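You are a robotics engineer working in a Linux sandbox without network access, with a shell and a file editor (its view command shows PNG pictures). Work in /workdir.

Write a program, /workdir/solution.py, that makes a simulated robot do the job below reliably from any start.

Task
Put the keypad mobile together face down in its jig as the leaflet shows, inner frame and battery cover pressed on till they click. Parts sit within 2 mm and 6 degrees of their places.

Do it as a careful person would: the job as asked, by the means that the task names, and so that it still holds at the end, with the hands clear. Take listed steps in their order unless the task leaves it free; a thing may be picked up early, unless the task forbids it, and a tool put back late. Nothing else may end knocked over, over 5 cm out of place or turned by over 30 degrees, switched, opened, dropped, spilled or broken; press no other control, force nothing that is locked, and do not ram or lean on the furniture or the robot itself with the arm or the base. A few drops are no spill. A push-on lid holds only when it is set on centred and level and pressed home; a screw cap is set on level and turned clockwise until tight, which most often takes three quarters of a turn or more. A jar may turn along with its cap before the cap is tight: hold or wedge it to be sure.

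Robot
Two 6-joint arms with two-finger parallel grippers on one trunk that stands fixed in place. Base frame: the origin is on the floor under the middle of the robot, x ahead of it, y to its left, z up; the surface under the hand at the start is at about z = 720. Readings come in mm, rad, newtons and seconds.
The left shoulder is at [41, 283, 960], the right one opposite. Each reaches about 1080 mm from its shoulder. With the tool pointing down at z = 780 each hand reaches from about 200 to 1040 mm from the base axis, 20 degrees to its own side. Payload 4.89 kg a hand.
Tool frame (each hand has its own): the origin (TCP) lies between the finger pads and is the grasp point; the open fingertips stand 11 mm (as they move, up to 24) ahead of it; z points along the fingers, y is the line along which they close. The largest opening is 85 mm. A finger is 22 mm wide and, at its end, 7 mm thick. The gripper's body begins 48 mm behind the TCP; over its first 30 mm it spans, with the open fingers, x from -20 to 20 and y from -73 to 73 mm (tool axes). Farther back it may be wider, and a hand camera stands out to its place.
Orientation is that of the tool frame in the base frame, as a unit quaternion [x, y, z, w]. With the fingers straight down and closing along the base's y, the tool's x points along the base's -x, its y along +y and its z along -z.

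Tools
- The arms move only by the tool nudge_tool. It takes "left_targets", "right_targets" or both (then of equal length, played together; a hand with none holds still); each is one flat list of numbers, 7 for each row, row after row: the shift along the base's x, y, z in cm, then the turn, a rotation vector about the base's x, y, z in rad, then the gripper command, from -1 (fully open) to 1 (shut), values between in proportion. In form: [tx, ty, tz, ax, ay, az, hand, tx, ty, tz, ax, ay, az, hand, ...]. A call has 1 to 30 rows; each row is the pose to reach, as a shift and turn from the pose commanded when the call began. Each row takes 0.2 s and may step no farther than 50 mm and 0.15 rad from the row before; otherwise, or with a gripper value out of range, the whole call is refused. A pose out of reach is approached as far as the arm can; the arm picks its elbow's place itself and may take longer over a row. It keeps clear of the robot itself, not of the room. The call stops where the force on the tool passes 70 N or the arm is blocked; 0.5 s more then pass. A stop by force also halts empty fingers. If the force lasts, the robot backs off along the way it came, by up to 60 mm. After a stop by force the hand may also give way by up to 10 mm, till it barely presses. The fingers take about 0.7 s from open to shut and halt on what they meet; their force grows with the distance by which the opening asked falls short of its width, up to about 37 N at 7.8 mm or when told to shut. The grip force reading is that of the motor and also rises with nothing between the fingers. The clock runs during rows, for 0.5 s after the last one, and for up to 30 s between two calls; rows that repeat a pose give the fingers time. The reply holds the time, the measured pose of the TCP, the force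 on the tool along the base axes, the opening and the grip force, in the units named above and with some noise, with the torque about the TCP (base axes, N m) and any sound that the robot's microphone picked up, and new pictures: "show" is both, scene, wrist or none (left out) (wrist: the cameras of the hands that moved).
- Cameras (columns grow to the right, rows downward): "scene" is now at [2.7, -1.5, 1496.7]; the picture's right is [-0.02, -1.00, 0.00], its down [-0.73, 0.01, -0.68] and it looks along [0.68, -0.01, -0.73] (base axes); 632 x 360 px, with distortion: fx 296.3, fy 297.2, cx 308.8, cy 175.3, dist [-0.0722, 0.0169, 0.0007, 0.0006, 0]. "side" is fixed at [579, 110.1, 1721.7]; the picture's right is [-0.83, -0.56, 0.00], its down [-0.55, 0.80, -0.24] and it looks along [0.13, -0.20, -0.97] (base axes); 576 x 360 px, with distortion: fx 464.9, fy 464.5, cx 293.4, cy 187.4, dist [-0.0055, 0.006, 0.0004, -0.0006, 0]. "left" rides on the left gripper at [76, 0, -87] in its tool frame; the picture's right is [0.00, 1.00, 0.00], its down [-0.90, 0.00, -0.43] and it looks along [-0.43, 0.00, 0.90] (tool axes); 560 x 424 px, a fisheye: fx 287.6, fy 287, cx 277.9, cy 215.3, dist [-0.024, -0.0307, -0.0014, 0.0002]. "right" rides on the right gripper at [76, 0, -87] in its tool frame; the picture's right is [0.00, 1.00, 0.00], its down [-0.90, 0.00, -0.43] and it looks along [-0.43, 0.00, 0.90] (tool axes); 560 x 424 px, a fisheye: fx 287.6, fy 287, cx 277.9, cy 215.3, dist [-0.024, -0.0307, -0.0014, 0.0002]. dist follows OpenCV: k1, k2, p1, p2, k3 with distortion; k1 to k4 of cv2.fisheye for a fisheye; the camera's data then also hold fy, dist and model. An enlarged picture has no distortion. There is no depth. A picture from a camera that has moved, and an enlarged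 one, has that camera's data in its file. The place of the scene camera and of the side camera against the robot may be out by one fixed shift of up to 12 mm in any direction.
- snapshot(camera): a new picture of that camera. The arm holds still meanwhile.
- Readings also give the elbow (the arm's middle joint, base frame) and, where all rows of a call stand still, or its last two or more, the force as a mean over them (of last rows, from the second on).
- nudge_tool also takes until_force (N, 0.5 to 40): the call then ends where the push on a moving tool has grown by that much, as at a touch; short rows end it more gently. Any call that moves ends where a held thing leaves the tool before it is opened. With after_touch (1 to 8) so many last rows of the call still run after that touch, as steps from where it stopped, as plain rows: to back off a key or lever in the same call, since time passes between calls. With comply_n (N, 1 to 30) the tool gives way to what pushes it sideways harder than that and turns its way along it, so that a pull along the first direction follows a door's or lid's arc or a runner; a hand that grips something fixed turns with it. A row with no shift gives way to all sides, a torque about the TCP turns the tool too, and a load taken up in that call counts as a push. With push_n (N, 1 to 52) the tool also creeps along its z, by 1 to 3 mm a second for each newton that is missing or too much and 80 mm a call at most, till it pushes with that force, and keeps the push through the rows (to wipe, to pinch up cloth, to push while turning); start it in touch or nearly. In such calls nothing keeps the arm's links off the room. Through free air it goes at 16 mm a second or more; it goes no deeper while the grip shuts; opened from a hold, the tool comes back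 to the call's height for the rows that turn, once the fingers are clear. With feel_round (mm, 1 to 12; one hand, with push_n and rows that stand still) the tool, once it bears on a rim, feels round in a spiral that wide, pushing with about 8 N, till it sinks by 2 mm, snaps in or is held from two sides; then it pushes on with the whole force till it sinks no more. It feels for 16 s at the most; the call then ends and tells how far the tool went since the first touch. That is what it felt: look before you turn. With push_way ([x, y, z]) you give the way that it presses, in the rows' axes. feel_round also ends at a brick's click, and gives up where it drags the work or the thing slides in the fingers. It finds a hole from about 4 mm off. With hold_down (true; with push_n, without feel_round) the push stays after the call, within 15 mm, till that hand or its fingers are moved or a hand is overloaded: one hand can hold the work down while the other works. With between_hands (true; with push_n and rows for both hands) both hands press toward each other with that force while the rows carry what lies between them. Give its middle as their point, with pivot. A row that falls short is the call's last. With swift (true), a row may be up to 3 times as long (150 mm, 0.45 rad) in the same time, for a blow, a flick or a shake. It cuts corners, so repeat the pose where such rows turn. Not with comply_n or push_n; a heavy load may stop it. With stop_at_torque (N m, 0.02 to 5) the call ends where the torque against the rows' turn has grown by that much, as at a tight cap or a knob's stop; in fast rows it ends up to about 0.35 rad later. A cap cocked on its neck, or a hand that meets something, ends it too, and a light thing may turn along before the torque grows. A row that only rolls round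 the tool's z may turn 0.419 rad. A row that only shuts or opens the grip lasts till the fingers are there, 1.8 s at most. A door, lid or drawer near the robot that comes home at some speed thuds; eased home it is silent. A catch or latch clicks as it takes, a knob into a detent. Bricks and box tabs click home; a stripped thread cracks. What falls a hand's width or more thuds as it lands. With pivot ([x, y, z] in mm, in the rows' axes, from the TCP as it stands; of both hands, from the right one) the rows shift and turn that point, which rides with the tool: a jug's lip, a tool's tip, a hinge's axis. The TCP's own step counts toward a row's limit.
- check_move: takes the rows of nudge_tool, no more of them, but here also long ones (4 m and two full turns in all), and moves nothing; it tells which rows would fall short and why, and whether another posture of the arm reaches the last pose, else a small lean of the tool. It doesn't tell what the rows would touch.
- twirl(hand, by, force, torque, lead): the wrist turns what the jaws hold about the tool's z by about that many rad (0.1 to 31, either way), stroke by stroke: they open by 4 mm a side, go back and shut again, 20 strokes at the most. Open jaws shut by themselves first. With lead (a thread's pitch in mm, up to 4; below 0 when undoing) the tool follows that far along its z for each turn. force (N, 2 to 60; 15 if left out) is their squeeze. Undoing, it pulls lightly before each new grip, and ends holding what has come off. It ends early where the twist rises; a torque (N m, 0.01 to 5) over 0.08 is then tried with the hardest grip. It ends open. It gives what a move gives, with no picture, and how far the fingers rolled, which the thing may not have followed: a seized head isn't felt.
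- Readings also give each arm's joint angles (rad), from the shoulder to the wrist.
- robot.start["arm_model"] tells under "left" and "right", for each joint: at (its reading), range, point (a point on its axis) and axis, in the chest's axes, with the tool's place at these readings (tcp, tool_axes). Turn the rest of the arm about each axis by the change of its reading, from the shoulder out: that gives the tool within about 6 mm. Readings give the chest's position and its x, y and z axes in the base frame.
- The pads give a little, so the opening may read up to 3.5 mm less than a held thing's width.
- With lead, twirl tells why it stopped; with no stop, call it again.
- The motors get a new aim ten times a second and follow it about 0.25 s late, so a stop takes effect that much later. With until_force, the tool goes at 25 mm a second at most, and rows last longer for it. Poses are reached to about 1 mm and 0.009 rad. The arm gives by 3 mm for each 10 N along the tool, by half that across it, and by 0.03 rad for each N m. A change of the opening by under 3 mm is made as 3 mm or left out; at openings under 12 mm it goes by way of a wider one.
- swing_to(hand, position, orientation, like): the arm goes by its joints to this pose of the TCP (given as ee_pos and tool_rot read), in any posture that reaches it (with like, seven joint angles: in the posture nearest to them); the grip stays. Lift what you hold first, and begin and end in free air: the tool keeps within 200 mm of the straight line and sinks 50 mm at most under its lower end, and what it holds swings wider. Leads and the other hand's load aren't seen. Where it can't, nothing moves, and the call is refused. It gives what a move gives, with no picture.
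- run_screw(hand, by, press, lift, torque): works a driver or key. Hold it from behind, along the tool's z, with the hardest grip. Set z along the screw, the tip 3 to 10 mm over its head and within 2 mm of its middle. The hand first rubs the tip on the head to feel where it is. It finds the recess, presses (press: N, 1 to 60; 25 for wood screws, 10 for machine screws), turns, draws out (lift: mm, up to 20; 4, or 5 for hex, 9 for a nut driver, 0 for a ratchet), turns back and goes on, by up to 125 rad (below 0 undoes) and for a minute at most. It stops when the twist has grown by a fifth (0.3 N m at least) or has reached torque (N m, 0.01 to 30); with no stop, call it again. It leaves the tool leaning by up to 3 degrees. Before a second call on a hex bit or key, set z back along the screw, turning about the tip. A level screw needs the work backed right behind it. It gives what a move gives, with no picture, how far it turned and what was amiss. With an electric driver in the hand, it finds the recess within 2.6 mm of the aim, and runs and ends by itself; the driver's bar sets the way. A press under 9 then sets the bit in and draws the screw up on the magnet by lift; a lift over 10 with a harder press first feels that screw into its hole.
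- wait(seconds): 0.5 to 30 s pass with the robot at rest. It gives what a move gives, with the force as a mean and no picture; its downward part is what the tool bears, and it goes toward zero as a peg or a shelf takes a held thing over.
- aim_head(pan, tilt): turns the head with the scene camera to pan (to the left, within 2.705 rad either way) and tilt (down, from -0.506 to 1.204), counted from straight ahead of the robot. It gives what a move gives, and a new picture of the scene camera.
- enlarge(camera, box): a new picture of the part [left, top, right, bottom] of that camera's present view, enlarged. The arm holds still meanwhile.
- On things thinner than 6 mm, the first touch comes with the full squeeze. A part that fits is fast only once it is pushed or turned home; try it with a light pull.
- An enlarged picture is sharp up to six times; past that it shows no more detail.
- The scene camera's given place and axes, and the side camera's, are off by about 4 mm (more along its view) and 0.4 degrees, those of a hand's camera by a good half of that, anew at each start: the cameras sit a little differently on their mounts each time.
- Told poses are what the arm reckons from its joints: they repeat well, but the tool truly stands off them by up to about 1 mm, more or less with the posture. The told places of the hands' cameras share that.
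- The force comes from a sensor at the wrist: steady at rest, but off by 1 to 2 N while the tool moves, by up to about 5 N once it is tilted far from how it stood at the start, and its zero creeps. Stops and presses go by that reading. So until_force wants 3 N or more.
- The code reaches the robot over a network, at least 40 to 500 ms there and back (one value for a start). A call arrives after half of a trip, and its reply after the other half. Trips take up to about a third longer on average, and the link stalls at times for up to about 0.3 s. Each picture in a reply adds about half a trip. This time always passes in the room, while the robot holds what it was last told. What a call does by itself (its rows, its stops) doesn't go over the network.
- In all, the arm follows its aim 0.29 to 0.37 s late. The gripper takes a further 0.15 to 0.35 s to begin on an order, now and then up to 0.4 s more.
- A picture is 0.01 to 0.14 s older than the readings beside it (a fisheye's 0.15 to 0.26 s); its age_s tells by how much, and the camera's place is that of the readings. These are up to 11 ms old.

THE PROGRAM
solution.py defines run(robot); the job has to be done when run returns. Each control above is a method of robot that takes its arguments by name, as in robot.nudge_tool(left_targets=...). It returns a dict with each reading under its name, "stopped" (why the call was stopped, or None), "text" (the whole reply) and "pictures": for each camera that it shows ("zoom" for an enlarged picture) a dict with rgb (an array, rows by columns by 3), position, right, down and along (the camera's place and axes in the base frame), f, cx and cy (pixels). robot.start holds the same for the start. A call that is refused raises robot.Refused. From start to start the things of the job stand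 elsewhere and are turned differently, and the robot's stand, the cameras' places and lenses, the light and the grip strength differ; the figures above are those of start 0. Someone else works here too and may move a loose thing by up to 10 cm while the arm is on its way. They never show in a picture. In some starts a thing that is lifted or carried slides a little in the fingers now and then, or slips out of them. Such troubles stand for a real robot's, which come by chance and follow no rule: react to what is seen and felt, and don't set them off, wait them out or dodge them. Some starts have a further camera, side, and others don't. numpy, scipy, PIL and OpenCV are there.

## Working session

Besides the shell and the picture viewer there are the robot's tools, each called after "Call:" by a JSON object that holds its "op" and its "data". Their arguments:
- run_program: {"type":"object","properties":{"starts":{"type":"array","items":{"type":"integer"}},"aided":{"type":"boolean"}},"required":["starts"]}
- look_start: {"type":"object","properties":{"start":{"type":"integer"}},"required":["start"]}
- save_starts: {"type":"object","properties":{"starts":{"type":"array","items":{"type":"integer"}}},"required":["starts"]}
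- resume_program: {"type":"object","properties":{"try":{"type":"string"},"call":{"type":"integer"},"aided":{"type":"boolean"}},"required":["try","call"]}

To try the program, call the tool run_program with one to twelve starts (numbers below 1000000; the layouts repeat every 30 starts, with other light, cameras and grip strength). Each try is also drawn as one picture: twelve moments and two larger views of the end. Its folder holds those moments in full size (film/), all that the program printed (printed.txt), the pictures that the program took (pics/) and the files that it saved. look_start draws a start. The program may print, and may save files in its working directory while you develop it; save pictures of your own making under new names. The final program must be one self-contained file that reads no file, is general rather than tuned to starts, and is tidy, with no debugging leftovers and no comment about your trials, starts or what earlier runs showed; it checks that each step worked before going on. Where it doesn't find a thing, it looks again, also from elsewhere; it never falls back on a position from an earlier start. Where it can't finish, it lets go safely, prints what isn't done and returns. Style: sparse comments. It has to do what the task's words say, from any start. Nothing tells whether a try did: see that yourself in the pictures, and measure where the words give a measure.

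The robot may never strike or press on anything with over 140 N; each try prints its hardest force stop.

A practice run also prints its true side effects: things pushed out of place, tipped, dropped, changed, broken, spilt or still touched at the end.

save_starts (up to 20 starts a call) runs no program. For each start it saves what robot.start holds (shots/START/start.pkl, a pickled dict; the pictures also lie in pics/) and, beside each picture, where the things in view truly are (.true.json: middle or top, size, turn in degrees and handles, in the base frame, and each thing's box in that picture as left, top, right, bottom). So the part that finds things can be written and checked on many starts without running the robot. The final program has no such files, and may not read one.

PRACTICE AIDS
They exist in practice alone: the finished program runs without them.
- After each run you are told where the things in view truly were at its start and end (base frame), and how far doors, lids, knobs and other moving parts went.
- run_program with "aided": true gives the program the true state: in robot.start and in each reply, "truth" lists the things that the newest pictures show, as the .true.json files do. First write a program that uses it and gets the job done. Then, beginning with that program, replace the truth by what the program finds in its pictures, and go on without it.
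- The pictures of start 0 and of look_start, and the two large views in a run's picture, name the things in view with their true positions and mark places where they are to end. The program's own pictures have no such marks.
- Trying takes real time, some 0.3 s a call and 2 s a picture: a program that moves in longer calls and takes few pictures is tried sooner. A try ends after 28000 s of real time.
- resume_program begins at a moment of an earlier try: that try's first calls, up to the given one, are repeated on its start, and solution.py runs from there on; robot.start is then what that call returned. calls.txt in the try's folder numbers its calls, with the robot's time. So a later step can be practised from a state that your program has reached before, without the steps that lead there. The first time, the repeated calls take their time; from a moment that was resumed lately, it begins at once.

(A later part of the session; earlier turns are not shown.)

```bash
cd /workdir; ls; cat mk.sh; wc -l src/*.py; cat src/a_head.py src/b_shapes.py
```

```text
alltruth.pkl
brief.py
cal1.py
cal1b.py
cal1c.py
cal1d.py
dev.py
devfit.py
devlog.py
dv.py
ed.py
ex1.py
ex2.py
ex3.py
ex4.py
ex5.py
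ex6.py
ex7.py
ex8.py
lib0.py
mk.sh
mont.py
ov.py
ov2.py
pics
runs
shots
show.py
solution.py
src
start0
t1.py
tmp
#!/bin/sh
cd /workdir
if [ "$1" = final ]; then cat src/[a-z]_*.py | grep -v '^ *note(' > solution.py
else cat src/[a-z]_*.py devlog.py $1 > solution.py; fi
python -c "import solution"
   80 src/a_head.py
   97 src/b_shapes.py
  279 src/c_vision.py
   65 src/d_models.py
  173 src/e_arm.py
  106 src/f_bench.py
   76 src/g_grasp.py
  159 src/h_job.py
  269 src/i_job.py
 1304 total
"""Assembles the keypad mobile in its jig. Lengths in mm, angles in rad."""
import re
from collections import Counter
from copy import copy
from itertools import cycle, product

import cv2
import numpy as np
from scipy.ndimage import gaussian_filter1d
from scipy.spatial.transform import Rotation as Rot

TABLE = 720.0
UP = np.array([0.0, 0.0, 1.0])


def turn(yaw):
    return Rot.from_rotvec([0, 0, yaw])


def wrap(angle, period=2 * np.pi):
    return (angle + period / 2) % period - period / 2


class Pose:
    def __init__(self, p, r=None):
        self.p = np.array(p, float)
        self.r = Rot.identity() if r is None else r

    def __matmul__(self, other):
        return Pose(self.apply(other.p), self.r * other.r)

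    def apply(self, points):
        return self.r.apply(points) + self.p

    def inv(self):
        return Pose(-self.r.inv().apply(self.p), self.r.inv())

    def moved(self, shift):
        return Pose(self.p + shift, self.r)

    def turned(self, yaw):
        return Pose(self.p, self.r * turn(yaw))

    def level(self, z):
        return Pose([*self.p[:2], z], turn(self.yaw))

    @property
    def yaw(self):
        x = self.r.apply([1, 0, 0])
        return np.arctan2(x[1], x[0])

    @property
    def tilt(self):
        return np.arccos(np.clip(self.r.apply(UP)[2], -1, 1))


class Box:
    def __init__(self, pose, low, high):
        self.pose, self.low, self.high = pose, np.array(low, float), np.array(high, float)

    def gap(self, points, axes=3):
        """How far points lie outside the box; below zero inside."""
        local = self.pose.inv().apply(points)
        return np.maximum(self.low - local, local - self.high)[..., :axes].max(-1)

    def hides(self, eye, points):
        start = self.pose.inv().apply(eye)
        ray = self.pose.inv().apply(points) - start
        ray[np.abs(ray) < 1e-9] = 1e-9
        a, b = (self.low - start) / ray, (self.high - start) / ray
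        enter, leave = np.minimum(a, b).max(1), np.maximum(a, b).min(1)
        return (enter < leave) & (enter < 1) & (leave > 0)

    def corners(self):
        return self.pose.apply(list(product(*zip(self.low, self.high))))


class Trouble(Exception):
    pass


# ---------------------------------------------------------------- shapes

COLOURS = dict(
    table=(128, 140, 152), blue=(62, 95, 168), black=(48, 51, 56), dark=(62, 66, 74), grey=(96, 104, 116),
    pale=(143, 149, 162), silver=(172, 175, 183), white=(210, 214, 218), red=(182, 74, 70),
    gold=(190, 172, 115), brass=(170, 148, 85), amber=(205, 138, 55), orange=(182, 123, 92),
    yellow=(203, 193, 100), green=(50, 124, 80), navy=(38, 48, 86), brown=(150, 112, 78))


def tone(rgb):
    """Brightness and two colour axes, in which a change of light is a mere offset."""
    r, g, b = np.moveaxis(np.log(np.asarray(rgb, np.float32) + 14), -1, 0)
    return np.stack([(r + g + b) / 3, 0.9 * (r - b), 1.2 * (g - (r + b) / 2)], -1)


class Patch:
    """A level rectangle with round corners; `foot` is the lower end of its side walls."""

    def __init__(self, colour, z, lx, ly=None, r=0.0, x=0.0, y=0.0, foot=None, weight=1.0):
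        self.colour, self.z, self.foot, self.weight = colour, z, foot, weight
        self.mid = np.array([x, y], float)
        self.r = lx / 2 if ly is None else max(r, 0.01)
        self.core = np.array([lx, ly or lx]) / 2 - self.r

    def distance(self, xy):
        d = np.abs(xy - self.mid) - self.core
        return np.linalg.norm(np.maximum(d, 0), axis=-1) + np.minimum(d.max(-1), 0) - self.r

    def rim(self, gap):
        points, normals = [], []
        for k, sign in enumerate([(1, 1), (-1, 1), (-1, -1), (1, -1)]):
            corner = self.mid + self.core * sign
            n = int(round(self.r * np.pi / 2 / min(gap, 0.6 * self.r + 0.5)))
            for a in (k + (np.arange(n) + 0.5) / max(n, 1)) * np.pi / 2:
                normals.append(np.array([np.cos(a), np.sin(a)]))
                points.append(corner + self.r * normals[-1])
            out = np.array([np.cos((k + 1) * np.pi / 2), np.sin((k + 1) * np.pi / 2)])
            length = 2 * self.core[k % 2]
            n = int(round(length / gap))
            for t in (np.arange(n) + 0.5) / max(n, 1) * length:
                normals.append(out)
                points.append(corner + self.r * out + t * np.array([-out[1], out[0]]))
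        return np.array(points), np.array(normals)


class Shape:
    """The edges and colours of a thing seen from above; later patches cover earlier ones.

    `blocks` (x from, x to, y from, y to, height) make up its bulk and are mirrored in x and y.
    """

    def __init__(self, patches, period=2 * np.pi, blocks=()):
        self.patches, self.period = patches, period
        body = patches[0]
        self.size = 2 * (body.core + body.r)
        self.top = body.z
        self.height = max([patch.z for patch in patches] + [block[4] for block in blocks])
        self.blocks = blocks or [(0, self.size[0] / 2, 0, self.size[1] / 2, self.height)]
        gap = np.clip(self.size.sum() / 70, 0.6, 2.0)
        rows = []
        for k, patch in enumerate(patches):
            xy, out = patch.rim(gap)
            inner, outer = self.cover(xy - 0.3 * out), self.cover(xy + 0.3 * out)
            for q, n, i, o in zip(xy, out, inner, outer):
                if i != k or o > k or not patch.weight:
                    continue
                step = tone(COLOURS[patches[o].colour if o >= 0 else 'table']) - tone(COLOURS[patch.colour])
                rows.append([*q, patch.z, *n, 0, *step, patch.weight, o < 0, 0, k])
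                if patch.foot is not None:
                    rows.append([*q, patch.foot, *n, 0, *step, patch.weight, o < 0, 1, k])
        rows = np.array(rows)
        self.points, self.normals, self.steps = rows[:, :3], rows[:, 3:6], rows[:, 6:9]
        self.weights, self.outer, self.foot = rows[:, 9], rows[:, 10] > 0, rows[:, 11] > 0
        self.patch = rows[:, 12].astype(int)
        self.faint = ~self.steps.any(1)
        xy = np.array(list(product(np.linspace(-0.43, 0.43, 12), repeat=2))) * self.size
        xy = xy[np.all([np.abs(patch.distance(xy)) > 0.5 for patch in patches], 0) & (self.cover(xy) >= 0)]
        self.face = np.c_[xy, [patches[k].z for k in self.cover(xy)]]
        self.tones = tone([COLOURS[patches[k].colour] for k in self.cover(xy)])

    def cover(self, xy):
        index = np.full(len(xy), -1)
        for k, patch in enumerate(self.patches):
            index[patch.distance(xy) < 0] = k
        return index

    def box(self, pose, margin=0.0):
        half = self.size / 2 + margin
        return Box(pose, [*-half, 0], [*half, self.height])

    def solids(self, pose, margin):
        def spans(near, far):
            return [(near - margin, far + margin), (-far - margin, margin - near)] if near else [(-far - margin, far + margin)]

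        return [Box(pose, [x[0], y[0], -5], [x[1], y[1], z])
                for x0, x1, y0, y1, z in self.blocks for x in spans(x0, x1) for y in spans(y0, y1)]
```

```bash
cd /workdir; cat src/c_vision.py
```

```text
# ---------------------------------------------------------------- vision

class View:
    """One picture with its camera. `covers` are boxes that stand in the way."""

    def __init__(self, picture, covers=()):
        self.rgb = picture.get('rgb')
        axes = np.array([picture['right'], picture['down'], picture['along']], float).T
        self.pose = self.told = Pose(picture['position'], Rot.from_matrix(axes))
        self.focal = np.array([picture['f'], picture.get('fy', picture['f'])])
        self.centre = np.array([picture['cx'], picture['cy']])
        self.model, self.dist = picture.get('model'), picture.get('dist')
        self.covers = list(covers)

    def past(self, covers):
        view = copy(self)
        view.covers = self.covers + covers
        return view

    def project(self, points, pose=None):
        x, y, z = (pose or self.pose).inv().apply(points).T
        z = np.maximum(z, 1e-3)
        a, b, k = x / z, y / z, self.dist
        r2 = a * a + b * b + 1e-12
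        if self.model == 'fisheye':
            t = np.arctan(np.sqrt(r2))
            m = t * (1 + k[0] * t**2 + k[1] * t**4 + k[2] * t**6 + k[3] * t**8) / np.sqrt(r2)
            a, b = a * m, b * m
        elif k is not None:
            m = 1 + k[0] * r2 + k[1] * r2**2 + k[4] * r2**3
            a, b = (a * m + 2 * k[2] * a * b + k[3] * (r2 + 2 * a * a),
                    b * m + 2 * k[3] * a * b + k[2] * (r2 + 2 * b * b))
        return self.centre + self.focal * np.stack([a, b], -1)

    def sees(self, points, pixels, margin=3):
        height, width = self.rgb.shape[:2]
        ok = (pixels > margin).all(1) & (pixels < [width - 1 - margin, height - 1 - margin]).all(1)
        if self.model == 'fisheye':
            ok &= np.linalg.norm(pixels - self.centre, axis=1) < 0.9 * self.focal[0]
        for cover in self.covers:
            ok[ok] = ~cover.hides(self.pose.p, points[ok])
        return ok

    def detail(self, point):
        """Pixels to the millimetre at a point."""
        return self.focal[0] / max((self.pose.inv().apply(point))[2], 1)

    def sample(self, pixels, blur=0.0):
        rgb = self.rgb.astype(np.float32)
        if blur > 0.3:
            rgb = cv2.GaussianBlur(rgb, (0, 0), blur)
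        pixels = np.clip(pixels, -10, 10000).astype(np.float32)
        return cv2.remap(rgb, pixels[..., 0], pixels[..., 1], cv2.INTER_LINEAR, borderMode=cv2.BORDER_REPLICATE)

    def tones(self, points):
        pixels = self.project(points)
        return tone(self.sample(pixels[None]))[0], self.sees(points, pixels)

    def likeness(self, shape, pose):
        """How well the colours at a place suit a shape, in the light that the table round it shows."""
        face, seen = self.tones(pose.apply(shape.face))
        ring, clear = self.tones(pose.apply((shape.points + 10 * shape.normals)[shape.outer]))
        if seen.mean() < 0.3 or not clear.any():
            return 0.0
        off = (face - shape.tones)[seen] - np.median(ring[clear], 0) + tone(COLOURS['table'])
        return float(np.exp(-0.5 * ((off / [0.45, 0.3, 0.2])**2).sum(1)).mean())


class Plan:
    """Views redrawn as a map of the plane z = 0 of `pose`, with the colour edges in it."""

    def __init__(self, views, pose, half, scale):
        self.pose, self.scale = pose, scale
        self.half = np.ceil(np.array(half) * scale).astype(int)
        ys, xs = np.mgrid[-self.half[1]:self.half[1] + 1, -self.half[0]:self.half[0] + 1] / scale
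        points = pose.apply(np.stack([xs, ys, 0 * xs], -1).reshape(-1, 3))
        self.rgb = np.zeros(xs.shape + (3,), np.float32)
        slope = np.zeros(xs.shape + (2, 3), np.float32)
        depth = np.zeros(xs.shape, np.float32)
        for view in views:
            pixels = view.project(points)
            seen = view.sees(points, pixels, 1).reshape(xs.shape)
            if not seen.any():
                continue
            inside = cv2.distanceTransform(seen.astype(np.uint8), cv2.DIST_C, 3)
            rgb = view.sample(pixels.reshape(xs.shape + (2,)), 0.4 * view.detail(points[seen.ravel()].mean(0)) / scale)
            smooth = tone(cv2.GaussianBlur(rgb, (0, 0), 0.9))
            use = (inside > depth) & (inside > 2)
            self.rgb[use], depth[use] = rgb[use], inside[use]
            slope[use] = np.stack(np.gradient(smooth, axis=(1, 0)), 2)[use]
        self.seen = depth > 0
        self.contrast = np.sqrt((slope**2).sum((2, 3)))
        unit = slope / np.hypot(self.contrast, 0.03)[:, :, None, None]
        gx, gy = unit[:, :, 0], unit[:, :, 1]
        self.layers = [np.dstack([gx, (gx**2 - gy**2).sum(-1)]), np.dstack([gy, 2 * (gx * gy).sum(-1)])]

    def points(self, rows, columns):
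        xy = (np.stack([columns, rows], -1) - self.half) / self.scale
        return self.pose.apply(np.c_[xy, np.zeros(len(xy))])

    def search(self, shape, yaws, allowed=None, count=1, apart=None, signed=False):
        """The best places of a shape whose top lies in the plane, as (score, pose), best first."""
        use = ~shape.foot & (np.abs(shape.points[:, 2] - shape.top) < 4)
        weights = shape.weights[use] / shape.weights[use].sum()
        steps = shape.steps[use] / (np.linalg.norm(shape.steps[use], axis=1, keepdims=True) + 1e-6)
        plain = np.where(shape.outer[use], 0.4 if signed else 1.0, shape.faint[use])
        reach = int(np.linalg.norm(shape.points[:, :2], axis=1).max() * self.scale) + 2
        if allowed is None:
            allowed = np.ones(self.seen.shape, bool)
        rows, columns = np.nonzero(allowed)
        if not len(rows):
            return []
        top, left, bottom, right = rows.min(), columns.min(), rows.max() + 1, columns.max() + 1
        layers = [np.pad(a, ((reach, reach), (reach, reach), (0, 0)))[top:bottom + 2 * reach, left:right + 2 * reach]
                  for a in self.layers]
        best = np.full((bottom - top, right - left), -1, np.float32)
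        best_yaw = np.zeros_like(best)
        for yaw in yaws:
            spot = np.rint(turn(yaw).apply(shape.points[use])[:, :2] * self.scale).astype(int) + reach
            nx, ny, _ = turn(yaw).apply(shape.normals[use]).T
            score = 0
            for layer, n, twice in zip(layers, (nx, ny), (nx**2 - ny**2, 2 * nx * ny)):
                kernel = np.zeros((2 * reach + 1, 2 * reach + 1, 4), np.float32)
                np.add.at(kernel, (spot[:, 1], spot[:, 0]),
                          np.c_[steps * (n * (1 - plain))[:, None], twice * plain] * weights[:, None])
                score = score + cv2.matchTemplate(layer, kernel, cv2.TM_CCORR)
            best_yaw[score > best] = yaw
            best = np.maximum(best, score)
        best[~allowed[top:bottom, left:right]] = -1
        found = []
        for _ in range(count):
            row, column = np.unravel_index(best.argmax(), best.shape)
            if best[row, column] <= 0:
                break
            r = self.pose.r * turn(best_yaw[row, column])
            at = self.points([row + top], [column + left])[0]
            found.append((float(best[row, column]), Pose(at - r.apply(UP) * shape.top, r)))
            cv2.circle(best, (int(column), int(row)), int((apart or shape.size.min() * 0.6) * self.scale) + 1, -1, -1)
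        return found


def yaw_range(shape, scale, spread=np.pi):
    step = min(2.0 / (np.linalg.norm(shape.size) / 2 * scale), 0.25)
    spread = min(spread, shape.period / 2)
    return np.linspace(-spread, spread, 2 * int(np.ceil(spread / step)) + 1) if spread > 0.01 else [0.0]


def find_edges(shape, view, pose, span):
    """Looks for each edge of the shape across its expected place, `span` mm to either side."""
    points, normals = pose.apply(shape.points), pose.r.apply(shape.normals)
    ray = view.pose.p - points
    facing = (ray * normals).sum(1) / np.linalg.norm(ray, axis=1)
    walled = np.array([p.foot is not None for p in shape.patches])[shape.patch]
    crease = walled & ~shape.foot & (facing > 0)
    pixels = view.project(points)
    shown = ~shape.faint & (~shape.foot | (facing > 0)) & (~crease | (facing > 0.15))
    index = np.nonzero(shown & view.sees(points, pixels, 5))[0]
    if not len(index):
        return index, np.zeros((0, 2)), np.zeros((0, 2)), np.zeros(0)
    points, normals, pixels, crease = points[index], normals[index], pixels[index], crease[index]
    along = view.project(points + 0.1 * np.cross(pose.r.apply(UP), normals)) - pixels
    along /= np.linalg.norm(along, axis=1, keepdims=True)
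    across = along[:, ::-1] * [1, -1]
    across *= np.sign(((view.project(points + 0.1 * normals) - pixels) * across).sum(1))[:, None]
    span = max(span * view.detail(pose.p), 1.5)
    offsets = np.arange(-np.ceil(span) - 3, np.ceil(span) + 3.1, 0.5)
    line = pixels[:, None] + offsets[:, None] * across[:, None]
    strips = view.sample(np.concatenate([line + k * along[:, None] for k in range(-2, 3)]))
    profile = strips.reshape((5,) + line.shape[:2] + (3,)).mean(0)
    slope = 2 * gaussian_filter1d(tone(profile), 1.8, axis=1, order=1)
    steps = np.where(crease[:, None], [-1.0, 0, 0], shape.steps[index])
    steps /= np.linalg.norm(steps, axis=1, keepdims=True) + 1e-6
    free = shape.outer[index] & ~crease
    response = np.where(free[:, None], np.linalg.norm(slope * [0.7, 1.3, 1.3], axis=2), (slope * steps[:, None]).sum(2))
    peaks = (response >= np.roll(response, 1, 1)) & (response >= np.roll(response, -1, 1)) & (np.abs(offsets) <= span)
    rank = np.where(peaks, np.sqrt(np.maximum(response, 0)) * np.exp(-0.5 * (offsets / span)**2), 0)
    rows, at = np.arange(len(index)), rank.argmax(1)
    strength = np.where(rank.max(1) > 0, response[rows, at], 0)
    # The place comes from the plain grey levels, which blur shifts to neither side.
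    plain = gaussian_filter1d(profile, 1.8, axis=1, order=1)
    plain = (plain * plain[rows, at][:, None]).sum(2)
    at = np.clip(at, 4, len(offsets) - 5)
    for _ in range(3):
        at = at + (plain[rows, at + 1] > plain[rows, at]) - (plain[rows, at - 1] > plain[rows, at])
    a, b, c = plain[rows, at - 1], plain[rows, at], plain[rows, at + 1]
    offset = offsets[at] + 0.5 * np.clip(0.5 * (a - c) / np.minimum(a - 2 * b + c, -1e-9), -1, 1)
    weight = shape.weights[index] * np.where(crease, 0.25, 1) * np.clip(strength / 0.02 - 0.4, 0, 1)
    return index, pixels + offset[:, None] * across, across, weight


def nudged(pose, change):
    return pose @ Pose(change[:3], Rot.from_rotvec(change[3:6]))


def fit(shape, views, guess, slack, spans=(1.5, 0.7, 0.3, 0.2), mount=None):
    """Fits a shape's pose to the edges in the views.

    `slack` is the doubt about the guess in x, y, z and the three turns. With `mount`, six more
    values are fitted: how the camera truly sits. Returns the pose, the share of the edges in
    view that were found, the share in view, and the mount.
    """
    slack = np.array(slack, float)
    x = np.zeros(len(slack))

    def misses(x, edges):
        pose = nudged(guess, x)
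        return np.concatenate([
            ((view.project(pose.apply(shape.points[index]), mount and view.told @ nudged(mount, x[6:])) - at)
             * across).sum(1) / view.detail(pose.p) for view, (index, at, across, _) in edges])

    for span in spans:
        if mount:
            for view in views:
                view.pose = view.told @ nudged(mount, x[6:])
        edges = [(view, find_edges(shape, view, nudged(guess, x), span)) for view in views]
        edges = [e for e in edges if len(e[1][0])]
        if sum(len(e[1][0]) for e in edges) < 12:
            return guess, 0.0, 0.0, mount
        weight = np.concatenate([e[1][3] for e in edges])
        pixel = 1 / np.mean([view.detail(guess.p) for view, _ in edges])
        width = max(span / 4, 0.4 * pixel)
        tiny = 1e-3 * slack
        miss = misses(x, edges)
        slopes = np.stack([(misses(x + d, edges) - miss) / d.sum() for d in np.diag(tiny)], 1)
        change = np.zeros(len(x))
        for soft in (2, 1.5, 1, 1, 1):
            left = miss + slopes @ change
            w = weight / (1 + (left / (soft * width))**2)**2 / (3 * width)**2
            change = -np.linalg.solve(slopes.T @ (slopes * w[:, None]) + np.diag(slack**-2.0),
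                                      slopes.T @ (w * miss) + x / slack**2)
        x = x + change
    index = np.concatenate([e[1][0] for e in edges])
    good = (np.abs(misses(x, edges)) < max(0.25, 1.2 * pixel)) & (weight > 0)
    support = (shape.weights[index] * good).sum() / shape.weights[index].sum()
    in_view = shape.weights[np.unique(index[~shape.foot[index]])].sum() / shape.weights[~shape.foot & ~shape.faint].sum()
    return nudged(guess, x), support, in_view, mount and nudged(mount, x[6:])


def spot(shape, view, near, reach, spread=np.pi, rise=0.3, tilt=0.003):
    """Finds a shape in one view, within `reach` of a pose along its x and y and turned by up to
    `spread`. Returns its pose and how well it matches."""
    reach, tilt = np.broadcast_to(reach, 2), np.broadcast_to(tilt, 2)
    scale = min(3.0, 110 / shape.size.max(), 150 / reach.max())
    plan = Plan([view], near @ Pose(shape.top * UP), reach + np.linalg.norm(shape.size) / 2, scale)
    cells = np.dstack(np.indices(plan.seen.shape)[::-1])
    allowed = (np.abs(cells - plan.half) <= reach * scale).all(2)
    wide = reach.min() > 30
    found = plan.search(shape, yaw_range(shape, scale, spread), allowed, 6 if wide else 3, None if wide else 1.0, wide)
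    guesses = [pose for _, pose in found]
    if spread > 3 and shape.period > 4:
        guesses += [pose.turned(np.pi) for pose in guesses[:2]]
    slack = [*np.minimum(reach, 3), rise, *tilt, min(spread, shape.period / 2, 0.1)]
    spans = [span for span in (4, 2.5) if span * scale < 3 or rise > 1.5] + [1.5, 0.7, 0.4, 0.3]
    best = near, 0.0
    for guess in [near] + guesses:
        pose, support, in_view, _ = fit(shape, [view], guess, slack, spans)
        match = support * min(1, in_view / 0.25) * (min(1, 0.4 + 1.2 * view.likeness(shape, pose)) if wide else 1)
        if match > best[1] + 0.03:
            best = pose, match
    return best


def crossing(views, poses):
    """Where the lines of sight to a thing meet."""
    rays = [pose.p - view.pose.p for view, pose in zip(views, poses)]
    across = [np.eye(3) - np.outer(ray, ray) / (ray @ ray) for ray in rays]
    return np.linalg.solve(sum(across), sum(a @ pose.p for a, pose in zip(across, poses)))


def calibrate(views, jig):
    """How a camera sits on its hand, from views of the jig with the wrist turned."""
    poses, matches = zip(*[spot(JIG, view, jig, 20, 0.1, 3.0) for view in views])
    rows = np.vstack([np.c_[np.eye(3), -view.told.r.as_matrix()] for view in views] + [np.c_[np.zeros((3, 3)), np.eye(3) / 20]])
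    x = np.linalg.lstsq(rows, np.concatenate([pose.p for pose in poses] + [np.zeros(3)]), rcond=None)[0]
    jig, support, _, mount = fit(JIG, views, Pose(x[:3], poses[np.argmax(matches)].r),
                                 [3, 3, 3, 0.002, 0.002, 0.02, 2, 2, 2, 0.003, 0.003, 0.003],
                                 (2.5, 1.5, 1, 0.7, 0.5), Pose(x[3:]))
    return jig, mount, support
```

```bash
cd /workdir; cat src/d_models.py src/e_arm.py
```

```text
# ---------------------------------------------------------------- the things

class Part:
    """A step of the leaflet. The part sits at x, z on `guide`, or on the jig.

    The fingertips grip it `hold` over its underside, and its middle is `crown` high.
    """

    def __init__(self, name, guide, x, z, hold, shape, crown=None, clicks=False):
        self.name, self.guide, self.hold, self.shape, self.clicks = name, guide, hold, shape, clicks
        self.crown = crown or shape.height
        self.place = Pose([x, 0, z])
        self.seat = guide.seat @ self.place if guide else self.place
        self.long = shape.size[0] > 85


# Every thing has x towards the phone's foot and z = 0 at its underside.
JIG = Shape([Patch('brown', 7.8, 160, 83.9, 4, foot=0)], np.pi,
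            [(0, 80, 0, 42, 8), (0, 104, 0, 13, 6), (0, 69, 0, 19, 16), (48, 69, 0, 33, 16),
             (52, 69, 28, 33, 20.5), (64, 69, 16, 33, 20.5)])
BOARD_REST = Shape([Patch('black', 8, 110, 32)])
SHELL = Part('front shell', None, 0, 16, 0.5, Shape(
    [Patch('blue', 4.1, 128, 56, 6.8, foot=0.3), Patch('black', 1.5, 36, 30, 1, x=-25),
     Patch('table', 1.5, 42, 36, 2, x=23, weight=0.5)],
    blocks=[(0, 64, 0, 28, 1.5), (59.5, 64, 14, 22.5, 10), (50, 60, 19.5, 27, 10)]), crown=3.7)
BOARD = Part('main board', SHELL, 0, 6.8, -2.0, Shape(
    [Patch('green', 1.6, 120, 44, 1.5, foot=0), Patch('silver', 3, 28, 30, x=-36, y=-1),
     Patch('silver', 3, 18, 14, x=-6.5, y=-9)] + [Patch('gold', 2.2, 5, 3, x=53.5, y=y) for y in (-6, 0, 6)]))
FRAME = Part('inner frame', SHELL, 0, 4.5, 1.5, Shape(
    [Patch('grey', 7.2, 128, 56, 6.5, foot=0)]
    + [Patch('grey', 8, lx, ly, x=x) for x, lx, ly in
       ((-54.5, 11, 22), (-40, 14, 14), (-22, 18, 32), (-3.5, 15, None), (32, 54, 46))]
    + [Patch('gold', 7.2, 2.7, x=55, y=y, weight=2) for y in (-6, 0, 6)],
    blocks=[(0, 64, 0, 28, 7.2), (0, 61, 0, 2, 9.3)]), clicks=True)
STEPS = [
    SHELL,
    Part('earpiece', SHELL, -54, 1.5, 1.2, Shape(
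        [Patch('red', 5, 9, 18, 1, foot=0)] + [Patch('gold', 5, 2.5, y=y, weight=2) for y in (-5, 5)], np.pi)),
    Part('charging socket', SHELL, 55, 1.5, 1.2, Shape(
        [Patch('silver', 5, 10, 14, 1, foot=0), Patch('gold', 5, 4, 10, weight=2)], np.pi)),
    Part('display', SHELL, -25, 1.5, 1.0, Shape(
        [Patch('white', 4.5, 42, 36, 1, foot=0), Patch('silver', 4.5, 38, 32, 1, weight=0.2),
         Patch('amber', 4.5, 16, 18, 1, x=13, weight=2)])),
    Part('keypad', SHELL, 23, 0.7, 2.7, Shape(
        [Patch('pale', 6.7, 46, 40, 1, foot=1.5), Patch('dark', 6.7, 6, 34, 1, x=-18)]
        + [Patch('dark', 6.7, 3.25, x=x, y=y) for x in (-8.2, 0, 8.2, 16.4) for y in (-11.55, 0, 11.55)])),
    BOARD,
    FRAME,
    Part('camera', FRAME, -40, 7.2, 1.4, Shape(
        [Patch('black', 5.5, 12, 12, 1, foot=0), Patch('silver', 5.5, 9), Patch('navy', 5.5, 6)], np.pi / 2)),
    Part('vibration motor', FRAME, -3.5, 7.2, 1.4, Shape(
        [Patch('brass', 5.5, 13, foot=0), Patch('black', 5.5, 8)], 0.01)),
    Part('torch lamp', FRAME, -54.5, 7.2, 1.4, Shape(
        [Patch('yellow', 5.5, 9, 20, 1, foot=0)] + [Patch('white', 5.5, 5.6, y=y) for y in (-5, 5)], np.pi)),
    Part('ringer', FRAME, -22, 7.2, 1.4, Shape(
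        [Patch('orange', 5.5, 16, 30, 2, foot=0), Patch('pale', 5.5, 12, 25)], np.pi)),
    Part('battery', FRAME, 32, 7.2, 1.4, Shape(
        [Patch('black', 5.5, 52, 44, 1.5, foot=0), Patch('white', 5.5, 47, 39), Patch('red', 5.5, 8, 40, x=22)]
        + [Patch('gold', 5.5, 4, 4, x=24, y=y) for y in (-6, 0, 6)])),
    Part('battery cover', FRAME, 0, 7.2, 1.5, Shape(
        [Patch('blue', 7, 128, 56, 6, foot=0), Patch('white', 7, 6, 17, 2.5, x=-55, weight=2),
         Patch('silver', 7, 11.8, x=-40.5, weight=2), Patch('black', 7, 6.8, x=-40.5, weight=2)]), clicks=True),
]


# ---------------------------------------------------------------- the arms

DOWN = Rot.from_quat([0, 1, 0, 0])
FULL_STRETCH = 811.0


def pointing_down(yaw, lean=0.0):
    """The camera lies on the side that faces away from `yaw`; a lean above zero raises it."""
    return turn(yaw) * Rot.from_rotvec([0, lean, 0]) * DOWN


def heading(r):
    y = r.apply([0, 1, 0])
    return np.arctan2(-y[0], y[1])


def tip(width):
    """How far the fingertips stand ahead of the TCP."""
    return np.interp(width, [0, 12, 22.4, 30.4, 36.5, 44.5, 56.4, 62.3, 70.5, 85.1],
                     [24.6, 25, 24.9, 24.2, 23.7, 22.5, 20.5, 19.1, 16.9, 11.5])


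def hand_boxes(tool, width):
    half, end = width / 2, tip(width)
    boxes = [Box(tool, [-22, -75, -90], [22, 75, -46])]
    for s in (-1, 1):
        for x, y, z in [(12.5, (half - 1.5, half + 15), (end - 40, end + 1)), (21, (half - 3, 75), (-60, end - 28))]:
            low, high = sorted(s * np.array(y))
            boxes.append(Box(tool, [-x, low, z[0]], [x, high, z[1]]))
    return boxes


class Arm:
    def __init__(self, robot, side):
        self.robot, self.side = robot, side
        self.mirror = np.array([1, -1 if side == 'left' else 1, 1])
        self.base = np.array(robot.start['arm_model'][side]['point'][0]) + robot.start['chest position']
        self.rest = Pose([380, -520 * self.mirror[1], 1000], DOWN)
        self.shift, self.clicks = np.zeros(3), 0
        self.read(robot.start)
        self.aim, self.command = self.tool, -1.0
        self.lens = dict(robot.start['pictures'][side])
        self.camera = self.tool.inv() @ View(self.lens).told
        self.mount = Pose([0, 0, 0])

    def read(self, reply):
        self.tool = Pose(reply[f'{self.side}_ee_pos'] + self.shift, Rot.from_quat(reply[f'{self.side}_tool_rot']))
        self.width = reply[f'{self.side}_width']
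        self.clicks += bool(re.search(r'heard:.*(snap|click)', reply['text']))
        return reply

    def rebase(self, shift):
        """Shifts all that this arm tells, so that both arms agree."""
        self.shift = self.shift + shift
        self.base, self.tool, self.aim = self.base + shift, self.tool.moved(shift), self.aim.moved(shift)

    def posture(self, pose):
        """How far the arm stretches for a pose, and the angle of its last joint."""
        x, _, z = pose.r.as_matrix().T * self.mirror
        wrist = (pose.p - self.base) * self.mirror - 242 * z
        pan = np.arctan2(wrist[1], wrist[0]) - np.arcsin(134 / max(np.hypot(*wrist[:2]), 135))
        out = np.array([np.cos(pan), np.sin(pan), 0])
        lean = np.arctan2(z @ out, -z[2])
        link = out * np.cos(lean) + UP * np.sin(lean)
        elbow_to = wrist - 100 * link
        return np.hypot(elbow_to @ out, elbow_to[2]), np.arctan2(x @ np.cross(link, z), -x @ link)

    def reaches(self, pose, spare=0.0):
        stretch, roll = self.posture(pose)
        return 250 < stretch < FULL_STRETCH - spare and abs(roll) < 3.0 - spare / 50

    def serves(self, pose):
        return self.reaches(pose, 2) and self.reaches(pose.moved(20 * UP))

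    def within_reach(self, pose):
        inward = (self.base - pose.p + 242 * pose.r.apply(UP)) * [1, 1, 0]
        inward /= np.linalg.norm(inward)
        for _ in range(6):
            excess = self.posture(pose)[0] - FULL_STRETCH
            if excess > 0:
                pose = pose.moved((excess + 0.5) * inward)
        return pose

    def path(self, goal, step):
        """Poses from here to the goal; the wrist turns the way round that its joint allows."""
        start = self.aim
        short = wrap(heading(goal.r) - heading(start.r))
        rest = (start.r.inv() * turn(-short) * goal.r).as_rotvec()
        for swing in (short, short - np.copysign(2 * np.pi, short)):
            n = int(np.ceil(max(np.linalg.norm(goal.p - start.p) / step,
                                (abs(swing) + np.linalg.norm(rest)) / 0.13, 1)))
            while True:
                poses = [self.within_reach(Pose(start.p + t * (goal.p - start.p),
                                                turn(t * swing) * start.r * Rot.from_rotvec(t * rest)))
                         for t in np.arange(1, n + 1) / n]
                if np.linalg.norm(np.diff([start.p] + [q.p for q in poses], axis=0), axis=1).max() < 48 or n > 200:
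                    break
                n *= 2
            if np.abs(np.diff([self.posture(q)[1] for q in [start] + poses])).max() < 1:
                break
        return poses

    def rows(self, poses, **options):
        flat = []
        for pose in poses:
            flat += [*(pose.p - self.aim.p) / 10, *(pose.r * self.aim.r.inv()).as_rotvec(), self.command]
        reply = self.read(self.robot.nudge_tool(**{f'{self.side}_targets': [float(v) for v in flat]}, **options))
        self.aim = poses[-1]
        off = self.tool.p - self.aim.p
        if np.linalg.norm(off[:2]) > 2 or (self.tool.r * self.aim.r.inv()).magnitude() > 0.02:
            self.aim = self.tool
        elif reply['stopped'] or abs(off[2]) > 1:
            self.aim = self.aim.moved(off * UP)
        return reply

    def go(self, goal, width=None, step=35.0, hold=1, **options):
        """Moves to a pose. With `until_force` it tells whether the hand met something."""
        if width is not None:
            self.command = float(np.clip(1 - 2 * width / 85, -1, 1))
        poses = self.path(goal, step)
        poses += poses[-1:] * hold
        while poses:
            count = 30 if (poses[:30][-1].r * self.aim.r.inv()).magnitude() < 0.5 else 22
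            stopped = self.rows(poses[:count], **options)['stopped']
            if stopped and 'until_force' in options:
                return True
            if stopped:
                raise Trouble(f'the {self.side} arm was stopped ({stopped})')
            poses = poses[count:]
        return False

    def settle(self, goal, close=0.55):
        """Goes to a pose and makes up for what the readings show to be left."""
        self.go(goal)
        for _ in range(5):
            off = goal.p - self.tool.p
            wrong = (off < -close) | (off > [close, close, close + 0.2])
            if not wrong.any():
                break
            self.go(self.aim.moved(0.7 * off * wrong))

    def jaws(self, width):
        self.go(self.aim, width, hold=2)

    def touch(self, depth, force=3.0):
        return self.go(self.aim.moved(-depth * UP), step=1.0, hold=0, until_force=force)

    def lift(self, height, width=None):
        self.go(self.aim.moved(height * UP), width, step=10)

    def floor(self):
        """The height of the fingertips' lowest edge."""
        return self.tool.p[2] + low_corner(self.tool.r, self.width)[2]

    def in_sight(self, points):
        view = View(self.lens, covers=hand_boxes(self.tool, self.width))
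        view.pose = self.tool @ self.camera
        return points[view.sees(points, view.project(points))]

    def look(self, points):
        """An enlarged picture that holds these points."""
        pixels = View(self.lens).project(points, self.tool @ self.camera)
        size = np.array(self.lens['rgb'].shape[1::-1]) - 1.0
        low, high = np.clip(pixels.min(0) - 8, 0, size - 40), np.clip(pixels.max(0) + 8, 40, size)
        reply = self.robot.enlarge(camera=self.side, box=[*map(float, low), *map(float, high)])
        view = View(reply['pictures']['zoom'])
        self.tool = Pose(self.tool.p, view.told.r * self.camera.r.inv())
        view.told = self.tool @ self.camera
        view.pose = view.told @ self.mount
        view.covers = hand_boxes(self.tool, self.width)
        return view
```

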